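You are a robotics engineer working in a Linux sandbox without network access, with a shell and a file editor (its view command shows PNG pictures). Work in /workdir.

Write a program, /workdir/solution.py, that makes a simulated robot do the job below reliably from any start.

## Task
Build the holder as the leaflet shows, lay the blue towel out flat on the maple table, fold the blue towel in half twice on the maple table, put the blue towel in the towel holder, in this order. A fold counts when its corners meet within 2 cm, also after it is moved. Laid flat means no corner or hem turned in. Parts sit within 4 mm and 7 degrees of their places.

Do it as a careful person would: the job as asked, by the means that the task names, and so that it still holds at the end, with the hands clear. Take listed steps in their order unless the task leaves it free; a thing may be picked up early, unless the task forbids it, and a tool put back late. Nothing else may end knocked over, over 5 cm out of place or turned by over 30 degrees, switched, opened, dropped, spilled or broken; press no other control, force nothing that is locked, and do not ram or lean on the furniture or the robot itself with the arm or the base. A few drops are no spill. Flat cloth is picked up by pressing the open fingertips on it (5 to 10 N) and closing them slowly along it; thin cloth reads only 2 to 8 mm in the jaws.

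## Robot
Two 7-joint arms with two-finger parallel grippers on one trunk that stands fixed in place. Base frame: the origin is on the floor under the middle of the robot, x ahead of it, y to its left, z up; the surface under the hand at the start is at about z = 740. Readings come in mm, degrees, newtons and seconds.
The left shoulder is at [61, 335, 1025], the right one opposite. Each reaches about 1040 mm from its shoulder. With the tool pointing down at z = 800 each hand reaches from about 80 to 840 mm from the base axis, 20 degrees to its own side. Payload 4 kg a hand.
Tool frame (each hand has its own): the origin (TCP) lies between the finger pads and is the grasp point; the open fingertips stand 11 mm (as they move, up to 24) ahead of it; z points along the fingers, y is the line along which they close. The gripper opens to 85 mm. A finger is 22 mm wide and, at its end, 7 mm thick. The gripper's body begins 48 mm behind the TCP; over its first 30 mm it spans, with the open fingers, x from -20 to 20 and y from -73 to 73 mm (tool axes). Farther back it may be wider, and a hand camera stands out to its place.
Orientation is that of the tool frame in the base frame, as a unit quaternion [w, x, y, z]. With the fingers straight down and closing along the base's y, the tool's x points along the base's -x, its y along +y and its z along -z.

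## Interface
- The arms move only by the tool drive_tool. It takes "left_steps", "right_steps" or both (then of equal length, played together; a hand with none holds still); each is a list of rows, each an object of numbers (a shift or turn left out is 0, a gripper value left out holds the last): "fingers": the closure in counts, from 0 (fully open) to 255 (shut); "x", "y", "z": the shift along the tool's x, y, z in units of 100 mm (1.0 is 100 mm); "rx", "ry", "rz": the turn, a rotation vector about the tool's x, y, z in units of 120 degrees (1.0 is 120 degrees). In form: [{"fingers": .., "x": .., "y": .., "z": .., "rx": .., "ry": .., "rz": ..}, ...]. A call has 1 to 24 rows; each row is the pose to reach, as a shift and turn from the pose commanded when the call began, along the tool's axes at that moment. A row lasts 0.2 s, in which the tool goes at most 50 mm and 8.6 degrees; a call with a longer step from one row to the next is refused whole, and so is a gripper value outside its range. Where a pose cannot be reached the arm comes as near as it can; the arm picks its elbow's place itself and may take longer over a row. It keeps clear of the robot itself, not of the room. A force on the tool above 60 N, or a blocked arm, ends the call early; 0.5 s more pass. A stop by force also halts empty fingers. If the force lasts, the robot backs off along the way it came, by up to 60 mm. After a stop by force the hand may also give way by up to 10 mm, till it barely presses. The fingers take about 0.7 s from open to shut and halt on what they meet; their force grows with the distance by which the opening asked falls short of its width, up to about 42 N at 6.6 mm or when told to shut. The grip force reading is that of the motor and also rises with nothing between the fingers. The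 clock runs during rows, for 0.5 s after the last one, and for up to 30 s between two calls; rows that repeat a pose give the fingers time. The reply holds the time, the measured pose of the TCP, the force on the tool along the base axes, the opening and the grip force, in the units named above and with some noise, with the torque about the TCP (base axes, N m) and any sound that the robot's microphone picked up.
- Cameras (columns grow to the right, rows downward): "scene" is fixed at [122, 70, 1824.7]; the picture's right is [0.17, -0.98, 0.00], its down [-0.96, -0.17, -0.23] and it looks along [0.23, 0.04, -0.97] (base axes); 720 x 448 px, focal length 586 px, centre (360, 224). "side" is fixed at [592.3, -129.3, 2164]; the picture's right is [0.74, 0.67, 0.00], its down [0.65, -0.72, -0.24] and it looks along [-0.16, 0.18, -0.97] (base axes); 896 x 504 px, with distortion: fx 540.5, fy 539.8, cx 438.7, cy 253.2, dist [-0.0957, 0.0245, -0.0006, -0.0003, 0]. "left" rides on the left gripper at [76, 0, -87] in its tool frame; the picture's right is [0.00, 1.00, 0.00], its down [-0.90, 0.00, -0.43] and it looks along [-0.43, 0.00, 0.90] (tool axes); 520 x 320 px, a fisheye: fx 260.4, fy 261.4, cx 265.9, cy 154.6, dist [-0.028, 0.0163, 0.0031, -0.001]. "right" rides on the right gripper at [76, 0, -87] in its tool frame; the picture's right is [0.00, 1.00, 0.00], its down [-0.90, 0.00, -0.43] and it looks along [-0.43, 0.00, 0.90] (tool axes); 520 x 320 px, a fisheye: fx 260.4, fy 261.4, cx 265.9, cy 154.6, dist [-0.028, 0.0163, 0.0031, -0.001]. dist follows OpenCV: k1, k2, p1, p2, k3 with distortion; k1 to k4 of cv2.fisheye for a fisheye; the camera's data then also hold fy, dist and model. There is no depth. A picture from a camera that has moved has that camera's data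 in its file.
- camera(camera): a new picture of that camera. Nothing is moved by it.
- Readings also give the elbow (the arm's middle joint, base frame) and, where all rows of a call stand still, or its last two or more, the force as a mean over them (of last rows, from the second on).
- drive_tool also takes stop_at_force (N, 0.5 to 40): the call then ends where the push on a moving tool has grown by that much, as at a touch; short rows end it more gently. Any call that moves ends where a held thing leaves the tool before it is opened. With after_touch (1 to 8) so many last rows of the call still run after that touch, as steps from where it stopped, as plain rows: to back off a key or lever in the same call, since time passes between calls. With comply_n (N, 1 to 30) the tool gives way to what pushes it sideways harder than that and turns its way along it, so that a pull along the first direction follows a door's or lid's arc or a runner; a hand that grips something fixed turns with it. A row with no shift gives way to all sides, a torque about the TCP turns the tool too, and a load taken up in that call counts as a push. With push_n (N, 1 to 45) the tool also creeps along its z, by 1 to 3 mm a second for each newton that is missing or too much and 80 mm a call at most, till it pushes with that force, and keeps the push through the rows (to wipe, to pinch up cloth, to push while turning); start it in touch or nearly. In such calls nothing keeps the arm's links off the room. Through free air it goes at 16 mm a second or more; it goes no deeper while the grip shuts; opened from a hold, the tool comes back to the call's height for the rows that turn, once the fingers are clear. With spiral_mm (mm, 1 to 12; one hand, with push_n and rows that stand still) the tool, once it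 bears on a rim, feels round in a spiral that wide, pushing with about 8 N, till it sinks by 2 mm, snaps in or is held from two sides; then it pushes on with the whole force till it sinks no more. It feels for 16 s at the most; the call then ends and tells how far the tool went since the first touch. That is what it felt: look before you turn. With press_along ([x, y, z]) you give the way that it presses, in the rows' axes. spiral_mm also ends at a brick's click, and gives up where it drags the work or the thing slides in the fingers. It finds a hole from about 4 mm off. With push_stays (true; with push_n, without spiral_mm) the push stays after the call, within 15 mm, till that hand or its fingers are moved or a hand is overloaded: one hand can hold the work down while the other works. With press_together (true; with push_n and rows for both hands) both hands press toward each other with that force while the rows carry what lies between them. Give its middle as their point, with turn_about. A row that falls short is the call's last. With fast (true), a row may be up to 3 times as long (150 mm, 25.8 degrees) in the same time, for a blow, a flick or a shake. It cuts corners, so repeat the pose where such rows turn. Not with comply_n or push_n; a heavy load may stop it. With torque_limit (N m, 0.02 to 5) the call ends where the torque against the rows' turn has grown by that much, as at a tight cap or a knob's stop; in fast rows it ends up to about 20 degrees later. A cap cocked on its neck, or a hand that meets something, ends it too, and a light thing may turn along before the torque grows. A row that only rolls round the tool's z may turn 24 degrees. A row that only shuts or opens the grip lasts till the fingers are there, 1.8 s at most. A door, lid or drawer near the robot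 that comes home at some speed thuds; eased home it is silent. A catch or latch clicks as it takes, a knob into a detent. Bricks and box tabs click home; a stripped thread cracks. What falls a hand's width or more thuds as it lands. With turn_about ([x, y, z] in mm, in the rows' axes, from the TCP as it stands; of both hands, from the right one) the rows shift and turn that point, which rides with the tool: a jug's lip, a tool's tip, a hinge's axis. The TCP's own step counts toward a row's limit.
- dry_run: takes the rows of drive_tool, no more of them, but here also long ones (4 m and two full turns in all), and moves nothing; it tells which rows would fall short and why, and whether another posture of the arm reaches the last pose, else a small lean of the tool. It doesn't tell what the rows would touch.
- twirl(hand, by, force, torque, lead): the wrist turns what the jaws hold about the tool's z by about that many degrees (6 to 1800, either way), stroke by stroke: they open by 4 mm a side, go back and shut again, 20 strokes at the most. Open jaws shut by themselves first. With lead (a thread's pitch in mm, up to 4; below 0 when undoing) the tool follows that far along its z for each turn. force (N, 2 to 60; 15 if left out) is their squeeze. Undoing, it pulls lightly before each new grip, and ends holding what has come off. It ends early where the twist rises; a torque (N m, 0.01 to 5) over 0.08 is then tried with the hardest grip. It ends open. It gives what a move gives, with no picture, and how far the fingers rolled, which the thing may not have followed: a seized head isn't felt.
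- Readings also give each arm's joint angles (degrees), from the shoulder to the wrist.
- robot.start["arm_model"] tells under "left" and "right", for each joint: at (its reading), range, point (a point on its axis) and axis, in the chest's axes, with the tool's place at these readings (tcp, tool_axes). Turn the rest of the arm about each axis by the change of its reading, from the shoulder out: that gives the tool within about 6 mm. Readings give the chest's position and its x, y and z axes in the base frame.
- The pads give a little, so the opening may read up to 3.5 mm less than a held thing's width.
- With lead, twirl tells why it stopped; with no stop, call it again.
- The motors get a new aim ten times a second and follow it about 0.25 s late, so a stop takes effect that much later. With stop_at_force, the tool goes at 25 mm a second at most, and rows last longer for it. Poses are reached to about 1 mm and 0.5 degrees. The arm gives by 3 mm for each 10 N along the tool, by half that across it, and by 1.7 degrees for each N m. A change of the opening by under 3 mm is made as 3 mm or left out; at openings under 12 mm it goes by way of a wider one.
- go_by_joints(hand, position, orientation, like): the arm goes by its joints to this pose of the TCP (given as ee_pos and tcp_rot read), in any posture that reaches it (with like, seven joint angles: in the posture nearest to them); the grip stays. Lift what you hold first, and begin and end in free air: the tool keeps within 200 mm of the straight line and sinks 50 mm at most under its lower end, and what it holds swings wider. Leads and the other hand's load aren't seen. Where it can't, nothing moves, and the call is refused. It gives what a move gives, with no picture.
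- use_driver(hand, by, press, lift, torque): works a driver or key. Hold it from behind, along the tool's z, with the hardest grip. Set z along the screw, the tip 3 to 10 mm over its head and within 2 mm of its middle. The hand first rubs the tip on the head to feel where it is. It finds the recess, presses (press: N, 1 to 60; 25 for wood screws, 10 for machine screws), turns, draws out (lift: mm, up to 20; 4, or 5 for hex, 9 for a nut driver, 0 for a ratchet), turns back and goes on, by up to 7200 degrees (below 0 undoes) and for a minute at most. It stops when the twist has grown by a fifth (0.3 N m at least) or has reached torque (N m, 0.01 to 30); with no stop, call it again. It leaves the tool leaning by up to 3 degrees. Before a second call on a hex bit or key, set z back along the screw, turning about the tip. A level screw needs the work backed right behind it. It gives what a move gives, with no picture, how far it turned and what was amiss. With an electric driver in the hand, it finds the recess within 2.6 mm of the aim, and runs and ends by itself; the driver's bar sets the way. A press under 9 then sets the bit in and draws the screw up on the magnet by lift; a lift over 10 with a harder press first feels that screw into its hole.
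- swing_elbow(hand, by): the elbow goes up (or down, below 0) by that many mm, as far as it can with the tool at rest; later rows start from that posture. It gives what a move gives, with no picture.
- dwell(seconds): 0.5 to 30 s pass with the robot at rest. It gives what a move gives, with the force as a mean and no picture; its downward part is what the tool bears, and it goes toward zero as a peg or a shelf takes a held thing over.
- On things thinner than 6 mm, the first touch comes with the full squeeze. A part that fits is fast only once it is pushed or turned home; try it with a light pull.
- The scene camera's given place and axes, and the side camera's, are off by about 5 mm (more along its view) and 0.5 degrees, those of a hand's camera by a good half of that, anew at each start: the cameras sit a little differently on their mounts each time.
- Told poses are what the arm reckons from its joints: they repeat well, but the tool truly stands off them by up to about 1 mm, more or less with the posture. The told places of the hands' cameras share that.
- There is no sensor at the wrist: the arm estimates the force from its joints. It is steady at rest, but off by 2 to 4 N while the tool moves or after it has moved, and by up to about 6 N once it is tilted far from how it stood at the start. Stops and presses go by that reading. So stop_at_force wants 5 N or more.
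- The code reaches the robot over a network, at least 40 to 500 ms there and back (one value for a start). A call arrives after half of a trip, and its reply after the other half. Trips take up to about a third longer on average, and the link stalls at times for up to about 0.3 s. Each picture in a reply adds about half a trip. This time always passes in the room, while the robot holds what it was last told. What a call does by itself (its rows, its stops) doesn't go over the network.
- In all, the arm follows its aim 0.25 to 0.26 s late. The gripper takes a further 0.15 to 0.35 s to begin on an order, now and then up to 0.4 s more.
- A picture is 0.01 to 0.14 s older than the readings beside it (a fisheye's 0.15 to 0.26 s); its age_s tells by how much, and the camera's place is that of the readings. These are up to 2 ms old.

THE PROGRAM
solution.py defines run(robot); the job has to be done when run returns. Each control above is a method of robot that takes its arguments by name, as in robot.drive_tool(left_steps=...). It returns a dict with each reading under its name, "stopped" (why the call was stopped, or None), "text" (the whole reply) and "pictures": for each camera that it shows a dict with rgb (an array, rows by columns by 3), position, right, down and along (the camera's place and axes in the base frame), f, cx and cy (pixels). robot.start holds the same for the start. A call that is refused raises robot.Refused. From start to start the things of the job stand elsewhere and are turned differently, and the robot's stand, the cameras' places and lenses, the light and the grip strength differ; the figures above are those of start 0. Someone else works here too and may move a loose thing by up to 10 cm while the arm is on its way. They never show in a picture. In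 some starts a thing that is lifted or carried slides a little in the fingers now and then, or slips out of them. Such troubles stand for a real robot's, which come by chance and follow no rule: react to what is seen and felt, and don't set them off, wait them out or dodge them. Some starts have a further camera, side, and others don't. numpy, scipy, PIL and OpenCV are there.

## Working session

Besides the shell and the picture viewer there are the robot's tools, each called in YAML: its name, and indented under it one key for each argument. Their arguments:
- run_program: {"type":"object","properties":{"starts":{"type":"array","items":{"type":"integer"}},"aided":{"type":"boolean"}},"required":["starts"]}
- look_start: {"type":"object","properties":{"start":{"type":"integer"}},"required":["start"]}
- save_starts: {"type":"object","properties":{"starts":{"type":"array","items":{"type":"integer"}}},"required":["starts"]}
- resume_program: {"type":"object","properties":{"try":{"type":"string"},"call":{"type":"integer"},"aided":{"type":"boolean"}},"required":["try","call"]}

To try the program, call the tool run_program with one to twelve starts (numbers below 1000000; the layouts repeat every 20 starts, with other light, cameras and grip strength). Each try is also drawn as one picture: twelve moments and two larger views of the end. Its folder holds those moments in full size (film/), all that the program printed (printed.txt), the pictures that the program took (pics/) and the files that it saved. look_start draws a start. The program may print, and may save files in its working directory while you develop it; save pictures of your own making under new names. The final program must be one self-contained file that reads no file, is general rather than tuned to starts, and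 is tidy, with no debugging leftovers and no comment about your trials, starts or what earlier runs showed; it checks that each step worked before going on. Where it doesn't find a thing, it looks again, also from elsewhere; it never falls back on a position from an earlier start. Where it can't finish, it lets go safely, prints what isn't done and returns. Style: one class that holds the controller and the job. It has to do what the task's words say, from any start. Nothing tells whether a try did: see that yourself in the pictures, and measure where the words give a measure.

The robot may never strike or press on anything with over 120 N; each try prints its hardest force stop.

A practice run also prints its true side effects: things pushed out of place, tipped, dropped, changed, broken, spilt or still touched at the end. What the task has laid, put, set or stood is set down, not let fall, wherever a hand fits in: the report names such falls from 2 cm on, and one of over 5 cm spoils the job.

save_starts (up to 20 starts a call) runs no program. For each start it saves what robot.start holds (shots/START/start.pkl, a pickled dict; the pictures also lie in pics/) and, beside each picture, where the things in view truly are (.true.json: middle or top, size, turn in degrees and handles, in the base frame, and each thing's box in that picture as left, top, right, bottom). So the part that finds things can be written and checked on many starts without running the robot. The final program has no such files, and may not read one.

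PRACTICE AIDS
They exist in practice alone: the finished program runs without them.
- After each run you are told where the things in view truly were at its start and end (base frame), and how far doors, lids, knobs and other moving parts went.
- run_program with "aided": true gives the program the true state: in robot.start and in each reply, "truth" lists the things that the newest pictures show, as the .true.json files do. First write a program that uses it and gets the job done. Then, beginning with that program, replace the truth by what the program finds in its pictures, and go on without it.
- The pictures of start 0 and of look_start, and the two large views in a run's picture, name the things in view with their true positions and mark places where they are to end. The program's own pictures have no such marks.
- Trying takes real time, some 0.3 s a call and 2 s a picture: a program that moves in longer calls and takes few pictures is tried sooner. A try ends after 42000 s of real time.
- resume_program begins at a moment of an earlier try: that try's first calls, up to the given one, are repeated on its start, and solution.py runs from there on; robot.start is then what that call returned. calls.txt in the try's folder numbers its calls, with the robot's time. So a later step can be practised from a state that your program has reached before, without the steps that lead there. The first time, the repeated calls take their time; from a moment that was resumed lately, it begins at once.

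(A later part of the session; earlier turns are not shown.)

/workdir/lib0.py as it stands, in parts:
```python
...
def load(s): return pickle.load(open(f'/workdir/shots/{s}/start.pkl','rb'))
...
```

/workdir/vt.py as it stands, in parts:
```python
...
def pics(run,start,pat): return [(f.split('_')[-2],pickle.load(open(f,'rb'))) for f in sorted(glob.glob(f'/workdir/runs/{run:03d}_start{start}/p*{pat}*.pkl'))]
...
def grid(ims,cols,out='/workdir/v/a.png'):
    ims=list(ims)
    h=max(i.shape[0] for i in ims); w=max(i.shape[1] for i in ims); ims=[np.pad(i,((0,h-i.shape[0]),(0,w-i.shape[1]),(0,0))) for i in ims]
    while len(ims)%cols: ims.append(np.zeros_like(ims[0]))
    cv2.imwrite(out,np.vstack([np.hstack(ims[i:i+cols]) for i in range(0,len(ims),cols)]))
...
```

```bash
cd /workdir; cat motion.py; cat cloth0.py; cat cloth1.py
```

```text
import numpy as np, cv2, time, pickle
from scipy.spatial.transform import Rotation
HANDS = ('left', 'right')
TIP = 24.0
WRIST = 309.0
REACH = (268.0, 705.0)
TABLE = 740.0

def frame(yaw, pitch=0.0, roll=0.0):
    return Rotation.from_euler('ZXY', [yaw, roll, 180 - pitch], degrees=True).as_matrix()
def heading(deg): return np.array([np.cos(np.radians(deg)), np.sin(np.radians(deg))])
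def bearing(v): return float(np.degrees(np.arctan2(v[1], v[0])))
def wrap(deg, about=0.0, period=360.0): return about + (deg - about + period / 2) % period - period / 2
def unit(v): return np.asarray(v, float) / (np.linalg.norm(v) + 1e-12)
def ext(w): return 24 - 57 * (np.cos(np.radians(6)) - np.sqrt(1 - (w / 114 - 0.1045) ** 2))
def pose(p, yaw, pitch=0.0, roll=0.0): return np.array([*p, yaw, pitch, roll], float)

class Motion:
    """pose = (x, y, z of the shut fingertips, yaw, pitch, roll)"""
    def __init__(s, robot):
        s.robot = robot; s.r = robot.start; s.n = 0; s.T = time.time()
        if 'left_ee_pos' not in s.r: s.r = robot.dwell(seconds=0.5)
        s.shoulder = {'left': np.array([61, 335, 1025.]), 'right': np.array([61, -335, 1025.])}
        s.cmd = {}; s.at = {}
        for h in HANDS: s.sync(h)
    def sync(s, h):
        R = s.rot(h); s.cmd[h] = (s.pos(h), R)
        y, r, p = Rotation.from_matrix(R @ np.diag([-1., 1, -1])).as_euler('ZXY', degrees=True)
        q7 = s.r[h + '_joint angles'][6] * (1 if h == 'left' else -1)
        fore = s.pos(h) - WRIST * R[:, 2] - np.array(s.r[h + '_elbow'])
        s.at[h] = pose(s.tip(h), wrap(y, bearing(fore) - 180 - q7), -p, r)
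    def pos(s, h): return np.array(s.r[h + '_ee_pos'], float)
    def rot(s, h):
        w, x, y, z = s.r[h + '_tcp_rot']; return Rotation.from_quat([x, y, z, w]).as_matrix()
    def tip(s, h): return s.pos(h) + TIP * s.rot(h)[:, 2]
    def force(s, h): return np.array(s.r[h + '_contact_force'], float)
    def width(s, h): return s.r[h + '_grip_width']
    def span(s, h, q): return np.linalg.norm(q[:3] - (TIP + WRIST) * frame(*q[3:])[:, 2] - s.shoulder[h])
    def tool(s, h, q):
        R = frame(*q[3:]); v = q[:3] - s.shoulder[h]; r = np.linalg.norm(v); l = TIP + WRIST
        lo, hi = (np.arccos(np.clip((r * r + l * l - d * d) / (2 * l * r), -1, 1)) for d in REACH)
        phi = np.arccos(np.clip(R[:, 2] @ v / r, -1, 1))
        R = Rotation.from_rotvec(unit(np.cross(v, R[:, 2])) * (np.clip(phi, lo, hi) - phi)).as_matrix() @ R
        return q[:3] - TIP * R[:, 2], R
    def play(s, paths, widths=None, **k):
        n = len(next(iter(paths.values())))
        for i in range(0, n, 24):
            rows = {}
            for h, path in paths.items():
                p0, R0 = s.cmd[h]; rr = []
                for j in range(i, min(n, i + 24)):
                    p, R = s.tool(h, path[j])
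                    d = R0.T @ (p - p0) / 100; v = Rotation.from_matrix(R0.T @ R).as_rotvec(degrees=True) / 120
                    r = dict(zip(('x', 'y', 'z', 'rx', 'ry', 'rz'), map(float, (*d, *v))))
                    if widths and h in widths: r['fingers'] = float(np.clip(255 * (1 - np.broadcast_to(widths[h], n)[j] / 85), 0, 255))
                    rr.append(r)
                rows[h + '_steps'] = rr
            s.r = s.robot.drive_tool(**rows, **k)
            ok = not s.r['stopped']
            for h, path in paths.items():
                q = path[min(n, i + 24) - 1]; p, R = s.tool(h, q)
                off = np.linalg.norm(s.pos(h) - p); ao = np.degrees(Rotation.from_matrix(R.T @ s.rot(h)).magnitude())
                if 'push_n' in k and ao < 3:
                    s.at[h] = pose(s.tip(h), *q[3:]); s.cmd[h] = (s.pos(h) + 0.3 * k['push_n'] * R[:, 2], R)
                    s.at[h][:3] += 0.3 * k['push_n'] * R[:, 2]
                elif s.r['stopped'] or off > 8 or ao > 3:
                    if not s.r['stopped']: print('   SHORT', h, round(off), round(ao), s.r[h + '_joint angles'], [l[:200] for l in s.r['text'].split('\n') if 'row' in l])
                    s.sync(h); ok = False
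                else:
                    s.at[h] = q.copy(); s.cmd[h] = (p if off < 1.5 else s.pos(h), R if ao < 0.7 else s.rot(h))
            if not ok: return False
        return True
    def trace(s, curve, step=40.0, turn=7.5, hold=0, widths=None, ease=False, **k):
        t = np.linspace(0, 1, 41); fine = [curve(u) for u in t]; cost = np.zeros(40)
        for h in fine[0]:
            T = [s.tool(h, f[h]) for f in fine]
            cost = np.maximum(cost, [max(np.linalg.norm(b[0] - a[0]) / step, np.degrees(Rotation.from_matrix(a[1].T @ b[1]).magnitude()) / turn) for a, b in zip(T, T[1:])])
        total = np.concatenate([[0], np.cumsum(cost + 1e-6)])
        n = max(1, int(np.ceil(total[-1] + (2 if ease else 0))))
        gains = np.ones(n)
        if ease and n > 4: gains[[0, 1, -2, -1]] = (0.33, 0.67, 0.67, 0.33)
        rows = [curve(u) for u in np.interp(np.cumsum(gains) / gains.sum() * total[-1], total, t)]
        rows += rows[-1:] * hold
        return s.play({h: [r[h] for r in rows] for h in fine[0]}, widths, **k)
    def go(s, goals, **k):
        start = {h: s.at[h].copy() for h in goals}
        return s.trace(lambda u: {h: start[h] + u * (goals[h] - start[h]) for h in goals}, **k)
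    def shift(s, hands, d, **k):
        return s.go({h: s.at[h] + [*d, 0, 0, 0] for h in hands}, **k)
    def snap(s, cam, tag=''):
        r = s.robot.camera(camera=cam); c = dict(r['pictures'][cam]); s.n += 1
        c['reading'] = {k: v for k, v in s.r.items() if k not in ('pictures', 'text', 'arm_model')}
        if 'truth' in r: c['truth'] = r['truth']; s.r['truth'] = r['truth']
        pickle.dump(c, open(f'p{s.n:03d}_{cam}_{tag}.pkl', 'wb'))
        return c
    def say(s, tag, hs=HANDS):
        print(tag, 't', s.r['clock'], f'({time.time()-s.T:.0f})', (s.r['stopped'] or '')[:20], *[f"{h[0]}: {s.tip(h).round(1).tolist()} F{s.r[h+'_contact_force']} w{s.r[h+'_grip_width']}" for h in hs], flush=True)
    def towel(s):
        for t in s.r.get('truth', []):
            if t['name'] == 'blue towel': return t
    def tw(s):
        t = s.towel(); print('   towel', t and {k: t[k] for k in t if k in ('own_corners', 'top_z', 'lies_open')}, flush=True)
        return t and np.array(t['own_corners'])
class Cloth(Motion):
    def azimuth(s, h, p): return bearing(np.asarray(p)[:2] - s.shoulder[h][:2])
    def grasp_pose(s, h, xy, inward, turn=0.0, end=None, yaw=None):
        end = xy if end is None else end
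        if yaw is None: yaw = wrap(bearing(inward), (s.azimuth(h, xy) + s.azimuth(h, end) - turn) / 2 - 180, 180)
        else: yaw = wrap(yaw, s.azimuth(h, xy) - 180)
        for pitch in sorted(np.arange(-40, 41, 2.0), key=abs):
            q = pose([*xy, TABLE], yaw, pitch)
            if REACH[0] + 2 < s.span(h, q) < REACH[1] - 2: return q
    def pinch(s, goals, w, push=7, high=45):
        hs = list(goals)
        def at(h, v, z):
            q = goals[h].copy(); R = frame(*q[3:])
            q[:3] += (TIP - ext(v)) * R[:, 2]; q[2] += z + 11 * abs(R[2, 0]); return q
        assert s.go({h: at(h, w, high) for h in hs}, widths={h: w for h in hs}, hold=1)
        s.go({h: at(h, w, 3) for h in hs}, step=22)
        s.play({h: [s.at[h]] * 3 for h in hs}, push_n=push); s.say('  press', hs)
        vs = np.linspace(w, 0, int(w / 6) + 1)[1:]
        s.play({h: [s.at[h] + at(h, v, 0) - at(h, w, 0) for v in vs] for h in hs}, {h: vs for h in hs}, push_n=push); s.say('  shut', hs)
    def pair(s):
        a, b = s.at['left'], s.at['right']
        return (a[:3] + b[:3]) / 2, bearing(a[:2] - b[:2]), np.linalg.norm(a[:2] - b[:2])
    def carry(s, centre, angle, gap, splay=0.0, **k):
        c0, a0, g0 = s.pair(); da = wrap(angle - a0); q0 = {h: s.at[h].copy() for h in HANDS}
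        def curve(u):
            c = c0 + u * (np.asarray(centre) - c0); d = np.array([*heading(a0 + u * da), 0]) * (g0 + u * (gap - g0)) / 2; out = {}
            for h, sg in zip(HANDS, (1, -1)):
                y = q0[h][3] + da; lean = -sg * splay * np.array([np.sin(np.radians(y)), np.cos(np.radians(y))])
                out[h] = pose(c + sg * d, q0[h][3] + u * da, *(q0[h][4:] + u * (lean - q0[h][4:])))
            return out
        return s.trace(curve, **k)
    def stretch(s, limit, force=5):
        a, b = s.at['left'], s.at['right']; d = unit(a[:3] - b[:3]); e = np.array([*d, 0, 0, 0]) * (limit - np.linalg.norm(a[:3] - b[:3])) / 2
        s.go({'left': a + e, 'right': b - e}, step=4, stop_at_force=force)
        g = np.linalg.norm(s.tip('left') - s.tip('right')); s.say(f'stretch {g:.0f}'); return g
    def unpinch(s, hs, w, outward, push=4):
        s.go({h: s.at[h] * [1, 1, 0, 1, 1, 1] + [0, 0, 743 + 11 * abs(s.rot(h)[2, 0]), 0, 0, 0] for h in hs}, step=10)
        s.play({h: [s.at[h]] * 2 for h in hs}, push_n=push); s.say('  press', hs)
        vs = np.linspace(0, w, int(w / 6) + 1)[1:]
        s.play({h: [s.at[h] + [*((TIP - ext(v)) * s.rot(h)[:, 2] + np.array([*outward[h], 0]) * v / 2), 0, 0, 0] for v in vs] for h in hs}, {h: vs for h in hs}, push_n=push); s.say('  open', hs)
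        s.shift(hs, [0, 0, 70], step=25)
    def look(s, y=150):
        s.go({'left':pose([400,y,980],-180,-20),'right':pose([400,-200,950],-150)},widths={h:85 for h in HANDS}); s.snap('left'); return s.tw()
class Cloth1(Cloth):
    def pinch(s, goals, w, push=7, high=45, slide=None, rate=6):
        hs = list(goals); slide = slide or {h: (0, 0) for h in hs}
        def at(h, v, z):
            q = goals[h].copy(); R = frame(*q[3:])
            q[:3] += (TIP - ext(v)) * R[:, 2]; q[2] += z + 11 * abs(R[2, 0]); q[:2] += np.array(slide[h]) * (w - v) / 2; return q
        assert s.go({h: at(h, w, high) for h in hs}, widths={h: w for h in hs}, hold=1)
        s.go({h: at(h, w, 3) for h in hs}, step=22)
        s.play({h: [s.at[h]] * 3 for h in hs}, push_n=push); s.say('  press', hs)
        vs = np.linspace(w, 0, int(w / rate) + 1)[1:]
        s.play({h: [s.at[h] + at(h, v, 0) - at(h, w, 0) for v in vs] for h in hs}, {h: vs for h in hs}, push_n=push); s.say('  shut', hs)
    def look(s, y=150):
        s.go({'left':pose([330,y,980],-180,-20),'right':pose([400,-200,950],-150)},widths={h:85 for h in HANDS}); s.snap('left'); return s.tw()
    def spread(s, tag):
        s.snap('side', tag); t = s.towel(); C = np.array(t['own_corners'])
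        D = np.linalg.norm(C[:, None] - C[None], axis=2)
        print(tag, 'max', D.max().round(), 'mean', C.mean(0).round().tolist(), (C - C[1]).astype(int).tolist(), 'top', t['top_z'], f'({time.time()-s.T:.0f})', flush=True)
    def shape(s, tag):
        s.snap('side', tag); t = s.towel(); C = np.array(t['own_corners']); d = lambda i, j: round(float(np.linalg.norm(C[i] - C[j])))
        print(tag, C.astype(int).tolist(), 'long', d(0, 3), d(1, 2), 'short', d(0, 1), d(2, 3), 'diag', d(0, 2), d(1, 3), 'top', t['top_z'], t['lies_open'], flush=True)
        return C[:, :2]
    def tug(s, a, c, far, push=8):
        u = unit(a - c); yaw = -180
        g = {'left': pose([*a, 743], yaw), 'right': pose([*c, 743], yaw)}
        s.go({h: g[h] + [0, 0, 50, 0, 0, 0] for h in HANDS}, widths={h: 0 for h in HANDS}, hold=1)
        s.go(g, step=22); s.play({h: [s.at[h]] * 3 for h in HANDS}, push_n=push)
        s.play({h: [s.at[h] + [*(sg * u * far * k / 5), 0, 0, 0, 0] for k in range(1, 6)] for h, sg in zip(HANDS, (1, -1))}, push_n=push); s.say('tug'); s.shape('held')
        s.shift(HANDS, [0, 0, 50], step=25)
```

```bash
cd /workdir; cat src/a_head.py src/c_see.py vt.py
```

```text
"""Build the towel holder, lay the towel flat, fold it twice and put it in the holder.

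Lengths are in mm, angles in degrees and forces in N, in the robot's base frame. A hand's pose is
(x, y, z, yaw, pitch, roll), where x, y, z is the place of its shut fingertips. Everything is found
with the two hand cameras, which are first calibrated on the holder's base.
"""
from itertools import combinations, product
from types import SimpleNamespace

import cv2
import numpy as np
from scipy.spatial.transform import Rotation

HANDS = ('left', 'right')
TABLE = 740.0                   # height of the table top
TIP = 24.0                      # shut fingertips ahead of the TCP
WRIST = 309.0                   # wrist behind the TCP
REACH = (268.0, 705.0)          # wrist distances from the shoulder that the arms manage
OPEN = 85.0

BASE = (284.0, 224.0, 19.0)     # parts as length, width, height
SIDE = (260.0, 10.0, 60.0)
CROSS = (236.0, 10.0, 68.0)
BOARD = 12.0                    # thickness of the board that the slats stand on
GROOVE = (261.8, 11.8, 10.0)
GROOVE_OFFSET = 98.0            # grooves from the base's middle line
NOTCH_OFFSET = 110.0            # a side slat's notch from its middle
TOWEL = (392.0, 275.0)

CELL = 2.0                      # the top view's grid covers the table within reach
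GRID = np.stack(np.meshgrid(np.arange(150, 720, CELL), np.arange(-560, 800, CELL), indexing='ij'), -1)


def unit(v):
    return np.asarray(v, float) / (np.linalg.norm(v, axis=-1, keepdims=True) + 1e-12)


def heading(angle):
    return np.array([np.cos(np.radians(angle)), np.sin(np.radians(angle))])


def bearing(v):
    return float(np.degrees(np.arctan2(v[1], v[0])))


def wrap(angle, about=0.0, period=360.0):
    return about + (angle - about + period / 2) % period - period / 2


def spin(yaw):
    return Rotation.from_euler('z', yaw, degrees=True).as_matrix()


def pose(place, yaw, pitch=0.0, roll=0.0):
    return np.array([*place, yaw, pitch, roll], float)


def frame(yaw, pitch=0.0, roll=0.0):
    """Tool axes: pitch leans the fingers about their closing line, roll leans them along it."""
    return Rotation.from_euler('ZXY', [yaw, roll, 180 - pitch], degrees=True).as_matrix()


def drawn_back(width):
    """How far the fingertips stand behind their shut place at this opening."""
    return 57 * (np.cos(np.radians(6)) - np.sqrt(1 - (width / 114 - 0.1045) ** 2))


def part(size, xy, foot, yaw):
    """A box that stands at the height foot with its length along yaw."""
    return SimpleNamespace(size=tuple(size), middle=np.array([*xy, foot + size[2] / 2], float), yaw=float(yaw))


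def local(thing, along, across=0.0):
    """The xy of a point given in a part's own axes."""
    return thing.middle[:2] + along * heading(thing.yaw) + across * heading(thing.yaw + 90)


def sample(view, image, points):
    """The image's values where these points show in the view; 0 outside the picture."""
    x, y, z = np.moveaxis((points - view.place) @ view.axes, -1, 0)
    radius = np.hypot(x, y) + 1e-9
    angle = np.arctan2(radius, z)
    scale = angle * np.polyval([*view.dist[::-1], 1], np.minimum(angle, 1.4) ** 2) / radius
    column, row = x * scale * view.focal[0] + view.centre[0], y * scale * view.focal[1] + view.centre[1]
    return cv2.remap(image, np.atleast_2d(column).astype(np.float32), np.atleast_2d(row).astype(np.float32),
                     cv2.INTER_LINEAR).reshape(x.shape)


def overhead(view, image, z):
    """The image as a top view of the plane at height z."""
    return sample(view, image, np.dstack([GRID, np.full(GRID.shape[:2], z)]))


def hits(thing, eye, points):
    """Which sight lines from the eye through the points meet the part."""
    axes, half = spin(thing.yaw), np.array(thing.size) / 2
    origin, rays = (eye - thing.middle) @ axes, (points - eye) @ axes + 1e-9
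    a, b = (-half - origin) / rays, (half - origin) / rays
    return np.minimum(a, b).max(-1) < np.maximum(a, b).min(-1)


def outline(thing, eye):
    """Points on the part's outline as seen from the eye, and unit normals toward the brighter side."""
    axes, half = spin(thing.yaw), np.array(thing.size) / 2
    near = (eye - thing.middle) @ axes
    edges = []
    for (i, j), a, b in product(combinations(range(3), 2), (-1, 1), (-1, 1)):
        if (a * near[i] > half[i]) != (b * near[j] > half[j]):
            out = a * np.eye(3)[i] + b * np.eye(3)[j]
            edges.append((out * half, 3 - i - j, half[3 - i - j], np.zeros(3)))
    if thing.size == BASE:
        for side, (i, j), a in product((-1, 1), ((0, 1), (1, 0)), (-1, 1)):
            middle = np.array([0, side * GROOVE_OFFSET, half[2]])
            edges.append((middle + a * GROOVE[i] / 2 * np.eye(3)[i], j, GROOVE[j] / 2, middle))
    points, normals = [], []
    for middle, k, length, inside in edges:
        steps = np.linspace(3 - length, length - 3, max(2, int(length / 3)))
        normal = unit(np.cross(middle - near, np.eye(3)[k]))
        points.append(middle + steps[:, None] * np.eye(3)[k])
        normals.append(np.tile(normal * np.sign(normal @ (middle - inside)), (len(steps), 1)))
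    return np.vstack(points) @ axes.T + thing.middle, np.vstack(normals) @ axes.T


def inside(thing, xy, margin=0.0):
    """Which of the points lie within the part's footprint, grown by the margin."""
    offset = xy - thing.middle[:2]
    return ((abs(offset @ heading(thing.yaw)) < thing.size[0] / 2 + margin)
            & (abs(offset @ heading(thing.yaw + 90)) < thing.size[1] / 2 + margin))


def oblongs(evidence, size, rim, least, step=3):
    """The xy and yaw of oblongs, best first, in a top view that is 1 on them and -1 around them."""
    reach = int((np.hypot(*size[:2]) / 2 + rim) / CELL) + 1
    offsets = np.moveaxis(np.mgrid[-reach:reach + 1, -reach:reach + 1], 0, -1) * CELL
    yaws, scores = np.arange(-90, 90, step), []
    for yaw in yaws:
        shape = part(size, (0, 0), 0, yaw)
        inner = inside(shape, offsets)
        outer = inside(shape, offsets, rim) & ~inner
        kernel = (inner / inner.sum() - outer / outer.sum()).astype(np.float32) / 2
        scores.append(cv2.filter2D(evidence, -1, kernel, borderType=cv2.BORDER_CONSTANT))
    score, yaw = np.max(scores, 0), yaws[np.argmax(scores, 0)]
    while score.max() > least:
        at = np.unravel_index(score.argmax(), score.shape)
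        yield GRID[at], float(yaw[at])
        score[inside(part(size, GRID[at], 0, yaw[at]), GRID, rim)] = 0


class Failed(Exception):
    """A step could not be done."""


class TowelJob:
    # ------------------------------------------------------------------ seeing

    def develop(self, hand, picture):
        """Turn a hand camera's picture into a view with maps of the materials in it."""
        rgb = picture['rgb'].astype(np.float32)
        view = SimpleNamespace(
            hand=hand, told=np.array(picture['position'], float),
            told_axes=np.array([picture['right'], picture['down'], picture['along']], float).T,
            focal=np.array([picture['f'], picture['fy']]), centre=np.array([picture['cx'], picture['cy']]),
            dist=np.array(picture['dist'], float), grey=cv2.GaussianBlur(rgb.mean(2), (0, 0), 0.7))
        self.aim(view)
        x, y = np.meshgrid(*((np.arange(n) - c) / f for n, c, f in zip(rgb.shape[1::-1], view.centre, view.focal)))
        fingers = (y > 0.56) | ((y > 0.12) & (abs(x) > 0.30) & (abs(x) < 0.28 + 1.7 * y))
        view.free = (~fingers & (np.hypot(x, y) < 0.97)).astype(np.float32)
        view.free[[0, 1, -2, -1]] = 0
        red, green, blue = np.moveaxis(np.log(cv2.GaussianBlur(rgb, (0, 0), 0.8) + 4), -1, 0)
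        warm, cool = red - green, blue - green
        if hand not in self.tint:
            seen = (overhead(view, view.free, TABLE) > 0.99) & (GRID[..., 0] > 220) & (GRID[..., 0] < 560)
            light, a, b = (overhead(view, image, TABLE)[seen] for image in (green, warm, cool))
            self.tint[hand] = [np.median(tone[light > np.median(light)]) for tone in (a, b)]
        warm, cool = warm - self.tint[hand][0], cool - self.tint[hand][1]
        redness = warm + 0.45 * cool        # shadows leave this as it is
        view.pale = 100 - 400 * np.clip(redness, -0.02, 0.17)
        view.walnut = np.clip((redness - 0.075) / 0.04, -1, 1) * view.free
        view.blue = np.clip((cool - warm - 0.75) / 0.2, -1, 1) * view.free
        view.cloth = np.clip((cool - warm - 0.2) / 0.08, -1, 1) * view.free
        return view

    def aim(self, view):
        """Place the view's camera by what is known of its mount."""
        shift, turn = self.mount[view.hand][:3], self.mount[view.hand][3:]
        view.place = view.told + view.told_axes @ shift
        view.axes = view.told_axes @ Rotation.from_rotvec(turn, degrees=True).as_matrix()

    def edges(self, view, thing, others, span):
        """The part's visible outline points, their normals, and how many pixels off the edge is found."""
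        points, normals = outline(thing, view.place)
        step = normals * np.linalg.norm(points - view.place, axis=1, keepdims=True) / view.focal[0]
        offsets = np.arange(-span - 1, span + 1.1, 0.5)
        probes = points[:, None] + offsets[:, None] * step[:, None]
        keep = sample(view, view.free, probes).min(1) > 0.99
        for other in others:
            keep &= ~hits(other, view.place, points + 3 * step) & ~hits(other, view.place, points)
        profile = sample(view, view.grey if thing.size == BASE else view.pale, probes)
        rise = (profile[:, 2:] - profile[:, :-2]) / (profile.mean(1, keepdims=True) + 15)
        peak = np.argmax((rise * np.exp(-(offsets[1:-1] / span) ** 2 / 2))[:, 1:-1], 1) + 1
        before, top, after = (rise[np.arange(len(rise)), peak + k] for k in (-1, 0, 1))
        found = offsets[peak + 1] + 0.25 * np.clip((after - before) / np.maximum(2 * top - before - after, 1e-6), -2, 2)
        return points[keep], normals[keep], found[keep], np.clip(top[keep] / 0.12, 0, 1) ** 2

    def fit(self, thing, views, others=(), calibrate=False, spans=(9, 6, 4, 3, 2.5, 2.5)):
        """Move the part, and if asked the camera's mount, onto the edges seen. Gives the share that fits."""
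        hand, share = views[0].hand, 0.0
        spread = np.array([30, 30, 10, 1 if thing.size == BASE else 1e-3, *np.repeat([3, 0.3] if calibrate else [1e-3, 1e-4], 3)])
        for span in spans:
            rows, found, weights = [], [], []
            for view in views:
                points, normals, offsets, strength = self.edges(view, thing, others, span)
                rays = points - view.place
                gain = normals * view.focal[0] / np.linalg.norm(rays, axis=1, keepdims=True)
                rows.append(np.column_stack([
                    gain[:, :2], np.radians(np.cross(points - thing.middle, gain)[:, 2]), np.ones(len(gain)),
                    -gain @ view.axes, -np.radians(np.cross(rays, gain)) @ view.axes]))
                found.append(offsets)
                weights.append(strength)
            rows, found, weights = np.vstack(rows), np.concatenate(found), np.concatenate(weights)
            if len(found) < 20:
                return 0.0
            prior = np.concatenate([np.zeros(4), -self.mount[hand] * calibrate])
            error = found
            for width in (span, span / 2, span / 4, span / 4):
                weighted = rows.T * weights / (1 + (error / width) ** 2)
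                change = np.linalg.solve(weighted @ rows + np.diag(spread ** -2.0),
                                         weighted @ found + prior * spread ** -2.0)
                error = found - rows @ change
            thing.middle[:2] += change[:2]
            thing.yaw += change[2]
            if calibrate:
                self.mount[hand] = self.mount[hand] + change[4:]
                for view in views:
                    self.aim(view)
            share = float(np.mean((abs(error) < 1.2) & (weights > 0.1)))
        return share

import glob,pickle,sys,time,numpy as np,cv2
def build(*parts):
    ns={}; exec(''.join(open(f'/workdir/src/{p}.py').read() for p in parts),ns); return ns
def pics(run,start,pat): return [(f.split('_')[-2],pickle.load(open(f,'rb'))) for f in sorted(glob.glob(f'/workdir/runs/{run:03d}_start{start}/p*{pat}*.pkl'))]
def pix(view,P):
    x,y,z=np.moveaxis((P-view.place)@view.axes,-1,0); r=np.hypot(x,y)+1e-9; a=np.arctan2(r,z); s=a*np.polyval([*view.dist[::-1],1],a*a)/r
    return np.stack([x*s,y*s],-1)*view.focal+view.centre
def draw(J,view,things,k=2):
    im=cv2.cvtColor(cv2.resize((255*(view.grey/255)**0.7).astype(np.uint8),None,fx=k,fy=k,interpolation=cv2.INTER_CUBIC),cv2.COLOR_GRAY2BGR)
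    for t in things:
        P,N,f,w=J.edges(view,t,[o for o in things if o is not t],2.5)
        for p,e,ww in zip(pix(view,P),f,w): cv2.circle(im,tuple(((p+0.5)*k-0.5).round().astype(int)),1,(0,255,0) if abs(e)<0.6 and ww>0.1 else (0,255,255) if abs(e)<1.2 and ww>0.1 else (0,0,255),-1)
    return im
def grid(ims,cols,out='/workdir/v/a.png'):
    ims=list(ims)
    h=max(i.shape[0] for i in ims); w=max(i.shape[1] for i in ims); ims=[np.pad(i,((0,h-i.shape[0]),(0,w-i.shape[1]),(0,0))) for i in ims]
    while len(ims)%cols: ims.append(np.zeros_like(ims[0]))
    cv2.imwrite(out,np.vstack([np.hstack(ims[i:i+cols]) for i in range(0,len(ims),cols)]))
def col(m): return cv2.applyColorMap(np.clip(128+127*m,0,255).astype(np.uint8),cv2.COLORMAP_JET)
```

```bash
cd /workdir; cat t3.py; echo ------; cat e18.py; echo -----; cat tv.py lib0.py; ls runs/025_start0 runs/025_start0/pics | head -80; cat runs/025_start0/printed.txt | head -50
```

```text
from vt import *
ns=build('a_head','c_see'); globals().update(ns); np.set_printoptions(precision=1,suppress=True,linewidth=170)
ims=[]
for s in (0,4,8,13):
    J=TowelJob(); J.mount={h:np.zeros(6) for h in HANDS}; J.tint={}
    S={h:J.develop(h,c) for h,c in pics(25,s,'_s')}
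    xy,yaw=next(oblongs(overhead(S['right'],S['right'].walnut,759),BASE,20,0.5))
    V=[J.develop(h,c) for h,c in pics(25,s,'left_h')]
    b=part(BASE,xy,TABLE,yaw); sh=J.fit(b,V,calibrate=True,spans=(9,9,6,6,4,3,2.5,2.5)); print(s,'cal',round(sh,2),b.middle,J.mount['left'])
    print([(t['centre'][:2],t['yaw']+90) for t in pics(25,s,'_s')[0][1]['truth'] if 'slat' in t['name'] and 'centre' in t and 'board' not in t['name']])
    K=[J.develop(h,c) for h,c in pics(25,s,'left_k')]; J.aim(S['left'])
    for v in (S['left'],K[3],K[1]):
        ev=np.minimum(overhead(v,v.walnut,758),overhead(v,v.walnut,808))
        sl=[part(SIDE,xy,752,yaw) for xy,yaw in oblongs(ev,(250,10,60),12,0.45,2)]
        for t in sl:
            J.fit(t,[v],[o for o in sl if o is not t],spans=(5,4,3))
            a=np.arange(-170,170.); P=np.array([[[*local(t,u,w),816] for u in a] for w in (-2,0,2)])
            wal=sample(v,v.walnut,P).mean(0); on=a[cv2.blur(wal[None],(5,1))[0]>0]
            run=np.split(on,np.where(np.diff(on)>16)[0]+1); on=max(run,key=len); L=on[-1]-on[0]
            t.middle[:2]=local(t,(on[-1]+on[0])/2); t.size=SIDE if L>248 else CROSS; t.middle[2]=752+t.size[2]/2
            sh=J.fit(t,[v],[o for o in sl if o is not t],spans=(4,3,2.5))
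            g=[sample(v,v.grey,np.array([[[*local(t,sg*u,w),812] for u in np.arange(96,127,3)] for w in (-2,0,2)])).mean(0).round().astype(int) for sg in (-1,1)]
            print('   ',L,t.middle[:2],round(t.yaw,1),round(sh,2),*(g if L>248 else []))
        if s in (4,13) and v is not K[1]: ims+=[draw(J,v,sl,1.),col((v.pale-70)/40)]
grid([i[:,80:400] for i in ims],4)
------
def run(robot):
    b = Motion(robot)
    T={t['name']:t for t in robot.start['truth'] if 'centre' in t}
    H=np.array(T['towel holder']['centre']); K=np.array(T['slat board']['centre'])
    b.go({'left':pose([330,400,1000],-180,-20),'right':pose([330,-200,1000],-180,-20)}); b.snap('left','s'); b.snap('right','s')
    for yaw in (-270,-180,-90):
        b.go({'left':pose([*K[:2],930],yaw),'right':pose([*H[:2],890],yaw)},turn=8.4,hold=2); b.snap('left','k'); b.snap('right','h')
    b.go({'left':pose([K[0],K[1]-40,900],-180,-25),'right':pose([H[0],H[1]-90,860],-180,-25)},hold=2); b.snap('left','k'); b.snap('right','h')
    b.go({'left':pose([380,200,930],-180),'right':pose([350,-520,950],-180)},hold=2)
    for yaw,dy in ((-180,99),(-270,40)):
        b.go({'left':pose([H[0],H[1]+dy,880],yaw,-20)},hold=2); b.snap('left','h')
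    b.say('end')
-----
import sys
from lib0 import *
# usage: tv.py run n [n...] -> v/a.png
run=int(sys.argv[1]); ims=[]
for n in sys.argv[2:]:
    c=L(run,int(n)); ims.append(top(c,150,620,-150,450,res=1.0 if len(sys.argv)>3 else 0.6))
while len(ims)>1 and len(ims)%2: ims.append(np.zeros_like(ims[0]))
cv2.imwrite('v/a.png',ims[0] if len(ims)==1 else np.vstack([np.hstack(ims[i:i+2]) for i in range(0,len(ims),2)]))
import pickle, json, glob, cv2, numpy as np
def load(s): return pickle.load(open(f'/workdir/shots/{s}/start.pkl','rb'))
def proj(c,P):
    P=np.asarray(P,float); d=P-np.asarray(c['position'])
    x=d@np.asarray(c['right']); y=d@np.asarray(c['down']); z=d@np.asarray(c['along'])
    m=c.get('model'); fx=c['f']; fy=c.get('fy',fx)
    if m=='fisheye':
        r=np.hypot(x,y)+1e-9; th=np.arctan2(r,z); k=c['dist']; t2=th*th
        td=th*(1+t2*(k[0]+t2*(k[1]+t2*(k[2]+t2*k[3])))); a=x/r*td; b=y/r*td
    else:
        a=x/z; b=y/z
        if m:
            k1,k2,p1,p2,k3=c['dist']; r2=a*a+b*b; g=1+r2*(k1+r2*(k2+r2*k3))
            a,b=a*g+2*p1*a*b+p2*(r2+2*a*a), b*g+p1*(r2+2*b*b)+2*p2*a*b
    return np.stack([fx*a+c['cx'],fy*b+c['cy']],-1)
def plane(c,o,u,v,w,h,res=1.0):
    U,V=np.meshgrid(np.arange(0,w,res),np.arange(0,h,res))
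    P=np.asarray(o,float)+U[...,None]*np.asarray(u,float)+V[...,None]*np.asarray(v,float)
    p=proj(c,P).astype(np.float32)
    return cv2.remap(np.ascontiguousarray(c['rgb'][:,:,::-1]),p[...,0],p[...,1],cv2.INTER_CUBIC)
def L(run,n): return pickle.load(open(glob.glob(f'/workdir/runs/{run:03d}_*/p{n:03d}*')[0],'rb'))
def top(c,x0=100,x1=650,y0=-150,y1=450,z=742,res=1.0,marks=True):
    im=plane(c,[x1,y1,z],[0,-1,0],[-1,0,0],y1-y0,x1-x0,res)
    if marks:
        for x in range(int(np.ceil(x0/50))*50,x1,50):
            cv2.putText(im,str(x),(0,int((x1-x)/res)+4),0,0.35,(0,0,255))
            for y in range(int(np.ceil(y0/50))*50,y1,50): cv2.circle(im,(int((y1-y)/res),int((x1-x)/res)),1,(0,0,255),-1)
        for y in range(int(np.ceil(y0/50))*50,y1,50): cv2.putText(im,str(y),(int((y1-y)/res)-10,10),0,0.35,(0,0,255))
        for t in c.get('truth',[]):
            if t['name']=='blue towel':
                for i,k in enumerate(t['own_corners']):
                    p=(int((y1-k[1])/res),int((x1-k[0])/res)); cv2.circle(im,p,4,(0,255,0),1); cv2.putText(im,f'{i}:{k[2]-740:.0f}',(p[0]+5,p[1]),0,0.4,(0,255,0))
    return im
runs/025_start0:
calls.txt
film
film.png
p001_left_s.pkl
p002_right_s.pkl
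p003_left_k.pkl
p004_right_h.pkl
p005_left_k.pkl
p006_right_h.pkl
p007_left_k.pkl
p008_right_h.pkl
p009_left_k.pkl
p010_right_h.pkl
p011_left_h.pkl
p012_left_h.pkl
pics
printed.txt
solution.py

runs/025_start0/pics:
000_left.json
000_left.png
000_right.json
000_right.png
000_scene.json
000_scene.png
000_side.json
000_side.png
004_left.json
004_left.png
005_right.json
005_right.png
007_left.json
007_left.png
008_right.json
008_right.png
011_left.json
011_left.png
012_right.json
012_right.png
015_left.json
015_left.png
016_right.json
016_right.png
018_left.json
018_left.png
019_right.json
019_right.png
024_left.json
024_left.png
026_left.json
026_left.png
end t 33.5 (83)  l: [388.3, -170.9, 880.0] F[-1.3, -1.0, -1.2] w85.1 r: [349.6, -519.8, 950.1] F[1.4, 0.0, -0.1] w85.1
```

View /workdir/start0/pics/000_side.png

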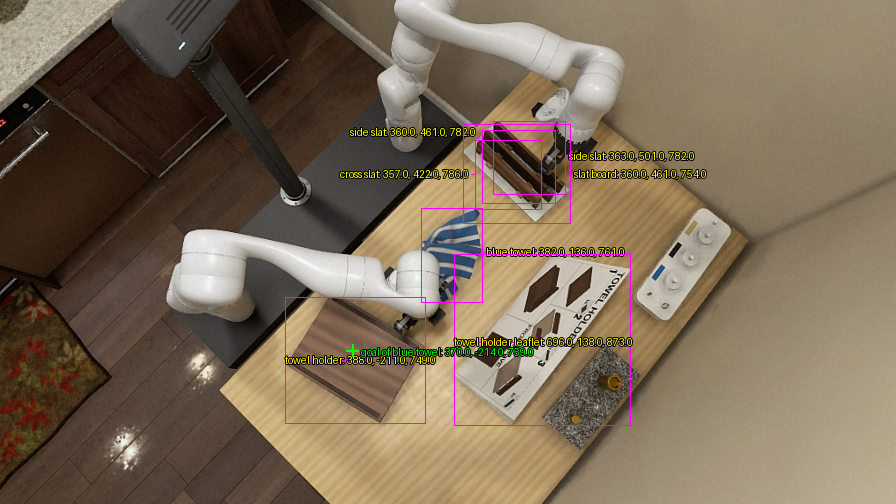

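View /workdir/start0/pics/000_scene.png

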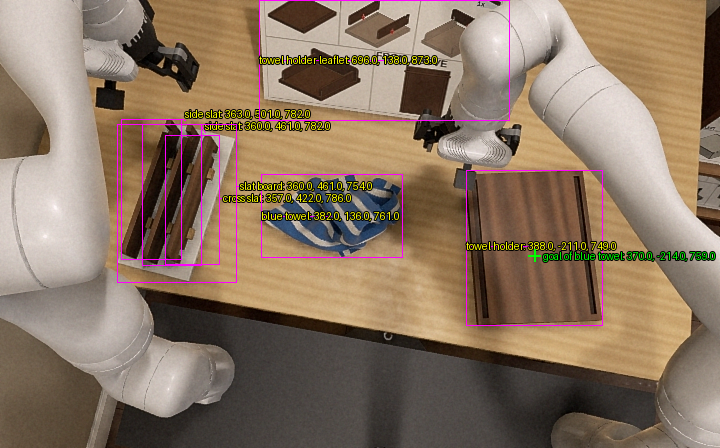

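```bash
cd /workdir; cat > t4.py <<'E'
from vt import *
ims=[]
for s in (0,4,8,13):
    for i in (1,3):
        h,c=pics(25,s,'left_k')[i]
        im=cv2.cvtColor(c['rgb'],cv2.COLOR_RGB2BGR)[:,130:400]
        ims.append(cv2.resize((255*(im/255.)**0.8).astype(np.uint8),None,fx=1.4,fy=1.4,interpolation=cv2.INTER_CUBIC))
grid(ims,4)
E
python t4.py
```

```text
(no output)
```

View /workdir/v/a.png

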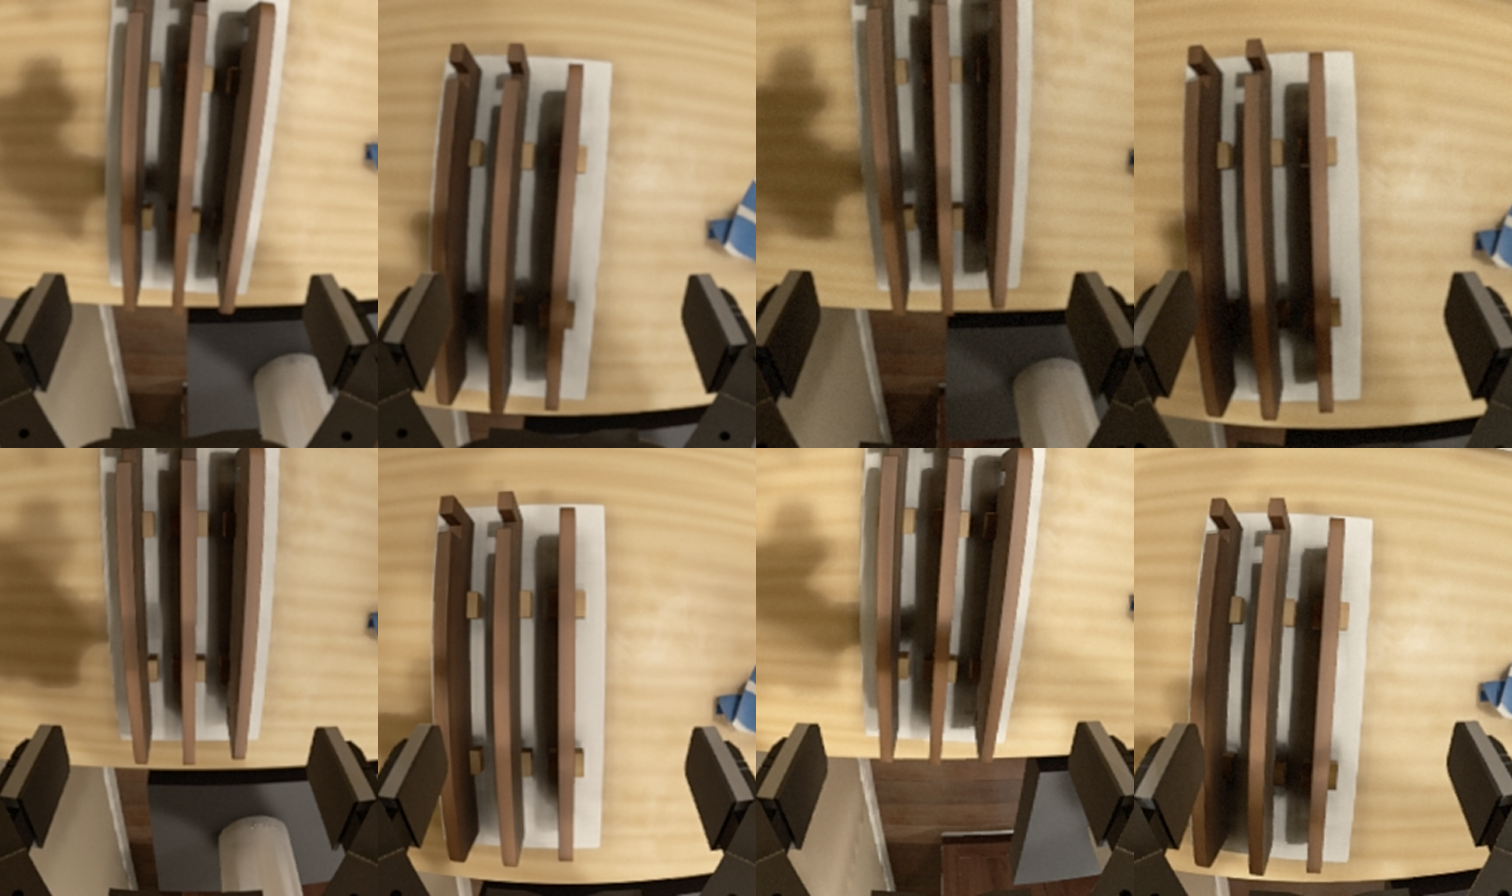

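```bash
cd /workdir; cat > t5.py <<'E'
import pickle,json,glob,numpy as np
s=pickle.load(open('shots/0/start.pkl','rb')); print([k for k in s]); print(s['arm_model']['left'] if len(str(s['arm_model']['left']))<1500 else str(s['arm_model']['left'])[:1500])
for n in range(20):
    s=pickle.load(open(f'shots/{n}/start.pkl','rb'))
    T={}
    L=[]
    for f in glob.glob(f'shots/{n}/**/*.true.json',recursive=True):
        j=json.load(open(f)); j=j if isinstance(j,list) else j.get('things',j)
        for t in j:
            if 'centre' in t and (t['name'],tuple(t['centre'])) not in T: T[(t['name'],tuple(t['centre']))]=t
    B=[t for t in T.values() if t['name']=='slat board'][0]; a=np.radians(B['yaw']+90); u=np.array([np.cos(a),np.sin(a)]); v=np.array([-u[1],u[0]])
    H=[t for t in T.values() if t['name']=='towel holder'][0]
    print(n,s['chest position'],B['centre'][:2],round(B['yaw']+90),H['centre'][:2],round(H['yaw']+90),sorted((t['name'][0],round((np.array(t['centre'][:2])-B['centre'][:2])@v),round((np.array(t['centre'][:2])-B['centre'][:2])@u),round(t['yaw']-B['yaw'])) for t in T.values() if t['name'].endswith('slat')))
print([t for t in T.values() if t['name'] in('side slat','cross slat','towel holder')])
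E
python t5.py | cut -c1-1600
```

```text
['stopped', 'text', 'clock', 'left_ee_pos', 'left_tcp_rot', 'left_contact_force', 'left_ft_torque', 'left_grip_width', 'left_finger_force', 'left_joint angles', 'left_elbow', 'right_ee_pos', 'right_tcp_rot', 'right_contact_force', 'right_ft_torque', 'right_grip_width', 'right_finger_force', 'right_joint angles', 'right_elbow', 'chest position', 'chest axes', 'pictures', 'arm_model']
{'at': [9.53, 14.96, 30.69, 88.41, -7.73, 78.71, -158.19], 'range': [[-175.0, 175.0], [-126.0, 126.0], [-175.0, 175.0], [2.0, 145.0], [-175.0, 175.0], [-117.0, 117.0], [-175.0, 175.0]], 'point': [[60.0, 330.0, -128.4], [60.9, 335.3, 0.0], [115.5, 332.6, 203.2], [171.3, 317.7, 405.7], [363.3, 387.7, 364.2], [459.8, 426.1, 343.5], [460.0, 426.0, 176.0]], 'axis': [[0.0, 0.0, -1.0], [0.1656, 0.9862, 0.0], [0.2546, -0.0428, 0.9661], [-0.3439, 0.9297, 0.1318], [0.9106, 0.3644, -0.195], [-0.3716, 0.9284, -0.0002], [0.0008, 0.0002, -1.0]], 'slides': [False, False, False, False, False, False, False], 'tcp': [460.1, 426.0, 34.0], 'tool_axes': [[-1.0, 0.0, -0.0008], [0.0, 1.0, 0.0002], [0.0008, 0.0002, -1.0]]}
0 [-0.0, 0.0, 1024.8] [360.0, 461.0] -4 [388.0, -211.0] 12 [('c', -39, 0, 0), ('s', 0, 0, 0), ('s', 40, 0, 0)]
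1 [-0.0, -0.1, 1024.6] [397.0, 461.0] -7 [401.0, -213.0] -18 [('c', -39, 0, 0), ('s', 0, 0, 0), ('s', 40, 0, 0)]
2 [0.1, -0.0, 1024.9] [392.0, 469.0] 14 [371.0, -204.0] -9 [('c', -40, 0, 0), ('s', 0, 0, 0), ('s', 40, 1, 0)]
3 [-0.0, -0.2, 1024.9] [395.0, 462.0] 0 [382.0, -221.0] -15 [('c', -40, 1, 0), ('s', 0, 0, 0), ('s', 40, 0, 0)]
4 [0.1, -0.1, 1025.0] [367.0, 467.0] 2 [399.0, -226.0] 26 [('c', -40, 1, 0), ('s', 0, 0, 0), ('s', 40, 0, 0)]
5 [0.0, -0.0, 1024.8] [367.0, 461.0] -3 [375.0, -223.0] 13 [('c', -40, -1, 0), ('s', 0, 0, 0), ('s', 40, 0, 0)]
6 [0.1, -0.2, 1024.9] [390.0, 461.0] -1 [388.0, -199.0] 20 [('c', -40, 1, 0), ('s', 0, 0, 0), ('s', 40, 0, 0)]
7 [0.1, -0.1, 1024.7] [380.0, 465.0] 0 [353.0, -201.0] 1 [('c', -40, 0, 0), ('s', 0, 0, 0), ('s', 40, 0, 0)]
8 [0.0, 0.0, 1025.0] [380.0, 415.0] 0 [383.0, -256.0] -11 [('c', -40, 0, 0), ('s', 0, 0, 0), ('s', 40, 0, 0)]
9 [-0.0, 0.1, 1024.8] [371.0, 460.0] -1 [400.0, -207.0] 6 [('c', -40, 0, 0), ('s', 0, 0, 0), ('s', 40, 0, 0)]
10 [0.1, -0.1, 1024.9] [369.0, 470.0] 9 [401.0, -218.0] 1 [('c', -40, 0, 0), ('s', 0, 0, 0), ('s', 39, 0, 0)]
11 [-0.0, 0.0, 1024.6] [405.0, 469.0] 0 [361.0, -219.0] 4 [('c', -40, 0, 0), ('s', 0, 0, 0), ('s', 40, 0, 0)]
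12 [-0.0, -0.1, 1024.7] [380.0, 468.0] -1 [376.0, -229.0] 9 [('c', -40, 1, 0), ('s', 0, 0, 0), ('s', 40, 0, 0)]
13 [-0.1, 0.1, 1024.8] [364.0, 569.0] -4 [407.0, -124.0] -13 [('c', -40, 0, 0), ('s', 0, 0, 0), ('s', 40, 0, 0)]
14 [-0.0, 0.2, 1024.9] [359.0, 466.0] -4 [355.0, -202.0] -1 [('c', -40, 0, 0), ('s', 0, 0, 0), ('s', 40, 0, 0)]
15 [0.0, 0.0, 1024.7] [409.0, 411.0] -12 [367.0, -257.0] -3 [('c', -40, 0, 0), ('s', 0, 0, 0), ('s', 40, 0, 0)]
16 [-0.0, -0.0, 1024.8] [384.0, 466.0] 1 [393.0, -196.0] -9 [('c', -40, 0, 0), ('s', 0, 0, 0), ('s', 40, 0, 0)]
17 [-0.0, -0.1, 1024.8] [372.0, 567.0] 1 [375.0, -128.0] 0 [('c', -40, 0, 0), ('s', 0, 0, 0), ('s', 40, 1, 0)]
18 [0.0, 0.0, 1024.8] [396.0, 462.0] -10 [354.0, -227.0] -4 [('c', -40, 0, 0), ('s', 0, 0, 0), ('s', 41, 0, 0)]
19 [-0.1, -0.0, 1024.8] [385.0, 520.0] 8 [386.0, -159.0] -1 [('c', -40, 0, 0), ('s', 0, 0, 0), ('s', 39, 0, 0)]
[{'name': 'towel holder', 'centre': [386.0, -159.0, 749.0], 'size': [224.0, 284.0, 19.0], 'yaw': -91.0, 'tilt': 0, 'foot_top_z': [740.0, 759.0], 'box': [440, 286, 514, 308]}, {'name': 'side slat', 'centre': [380.0, 559.0, 782.0], 'size': [10.0, 260.0, 60.0], 'yaw': -82.0, 'tilt': 0, 'foot_top_z': [752.0, 812.0], 'box': [358, 256, 398, 273]}, {'name': 'side slat', 'centre': [385.0, 520.0, 782.0], 'size': [10.0, 260.0, 60.0], 'yaw': -82.0, 'tilt': 0, 'foot_top_z': [752.0, 812.0], 'box': [359, 261, 403, 275]}, {'name': 'cross slat', 'centre': [391.0, 480.0, 786.0], 'size': [10.0, 236.0, 68.0], 'yaw': -82.0, 'tilt': 0, 'foot_top_z': [752.0, 820.0], 'box': [367, 257, 406, 276]}]
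```

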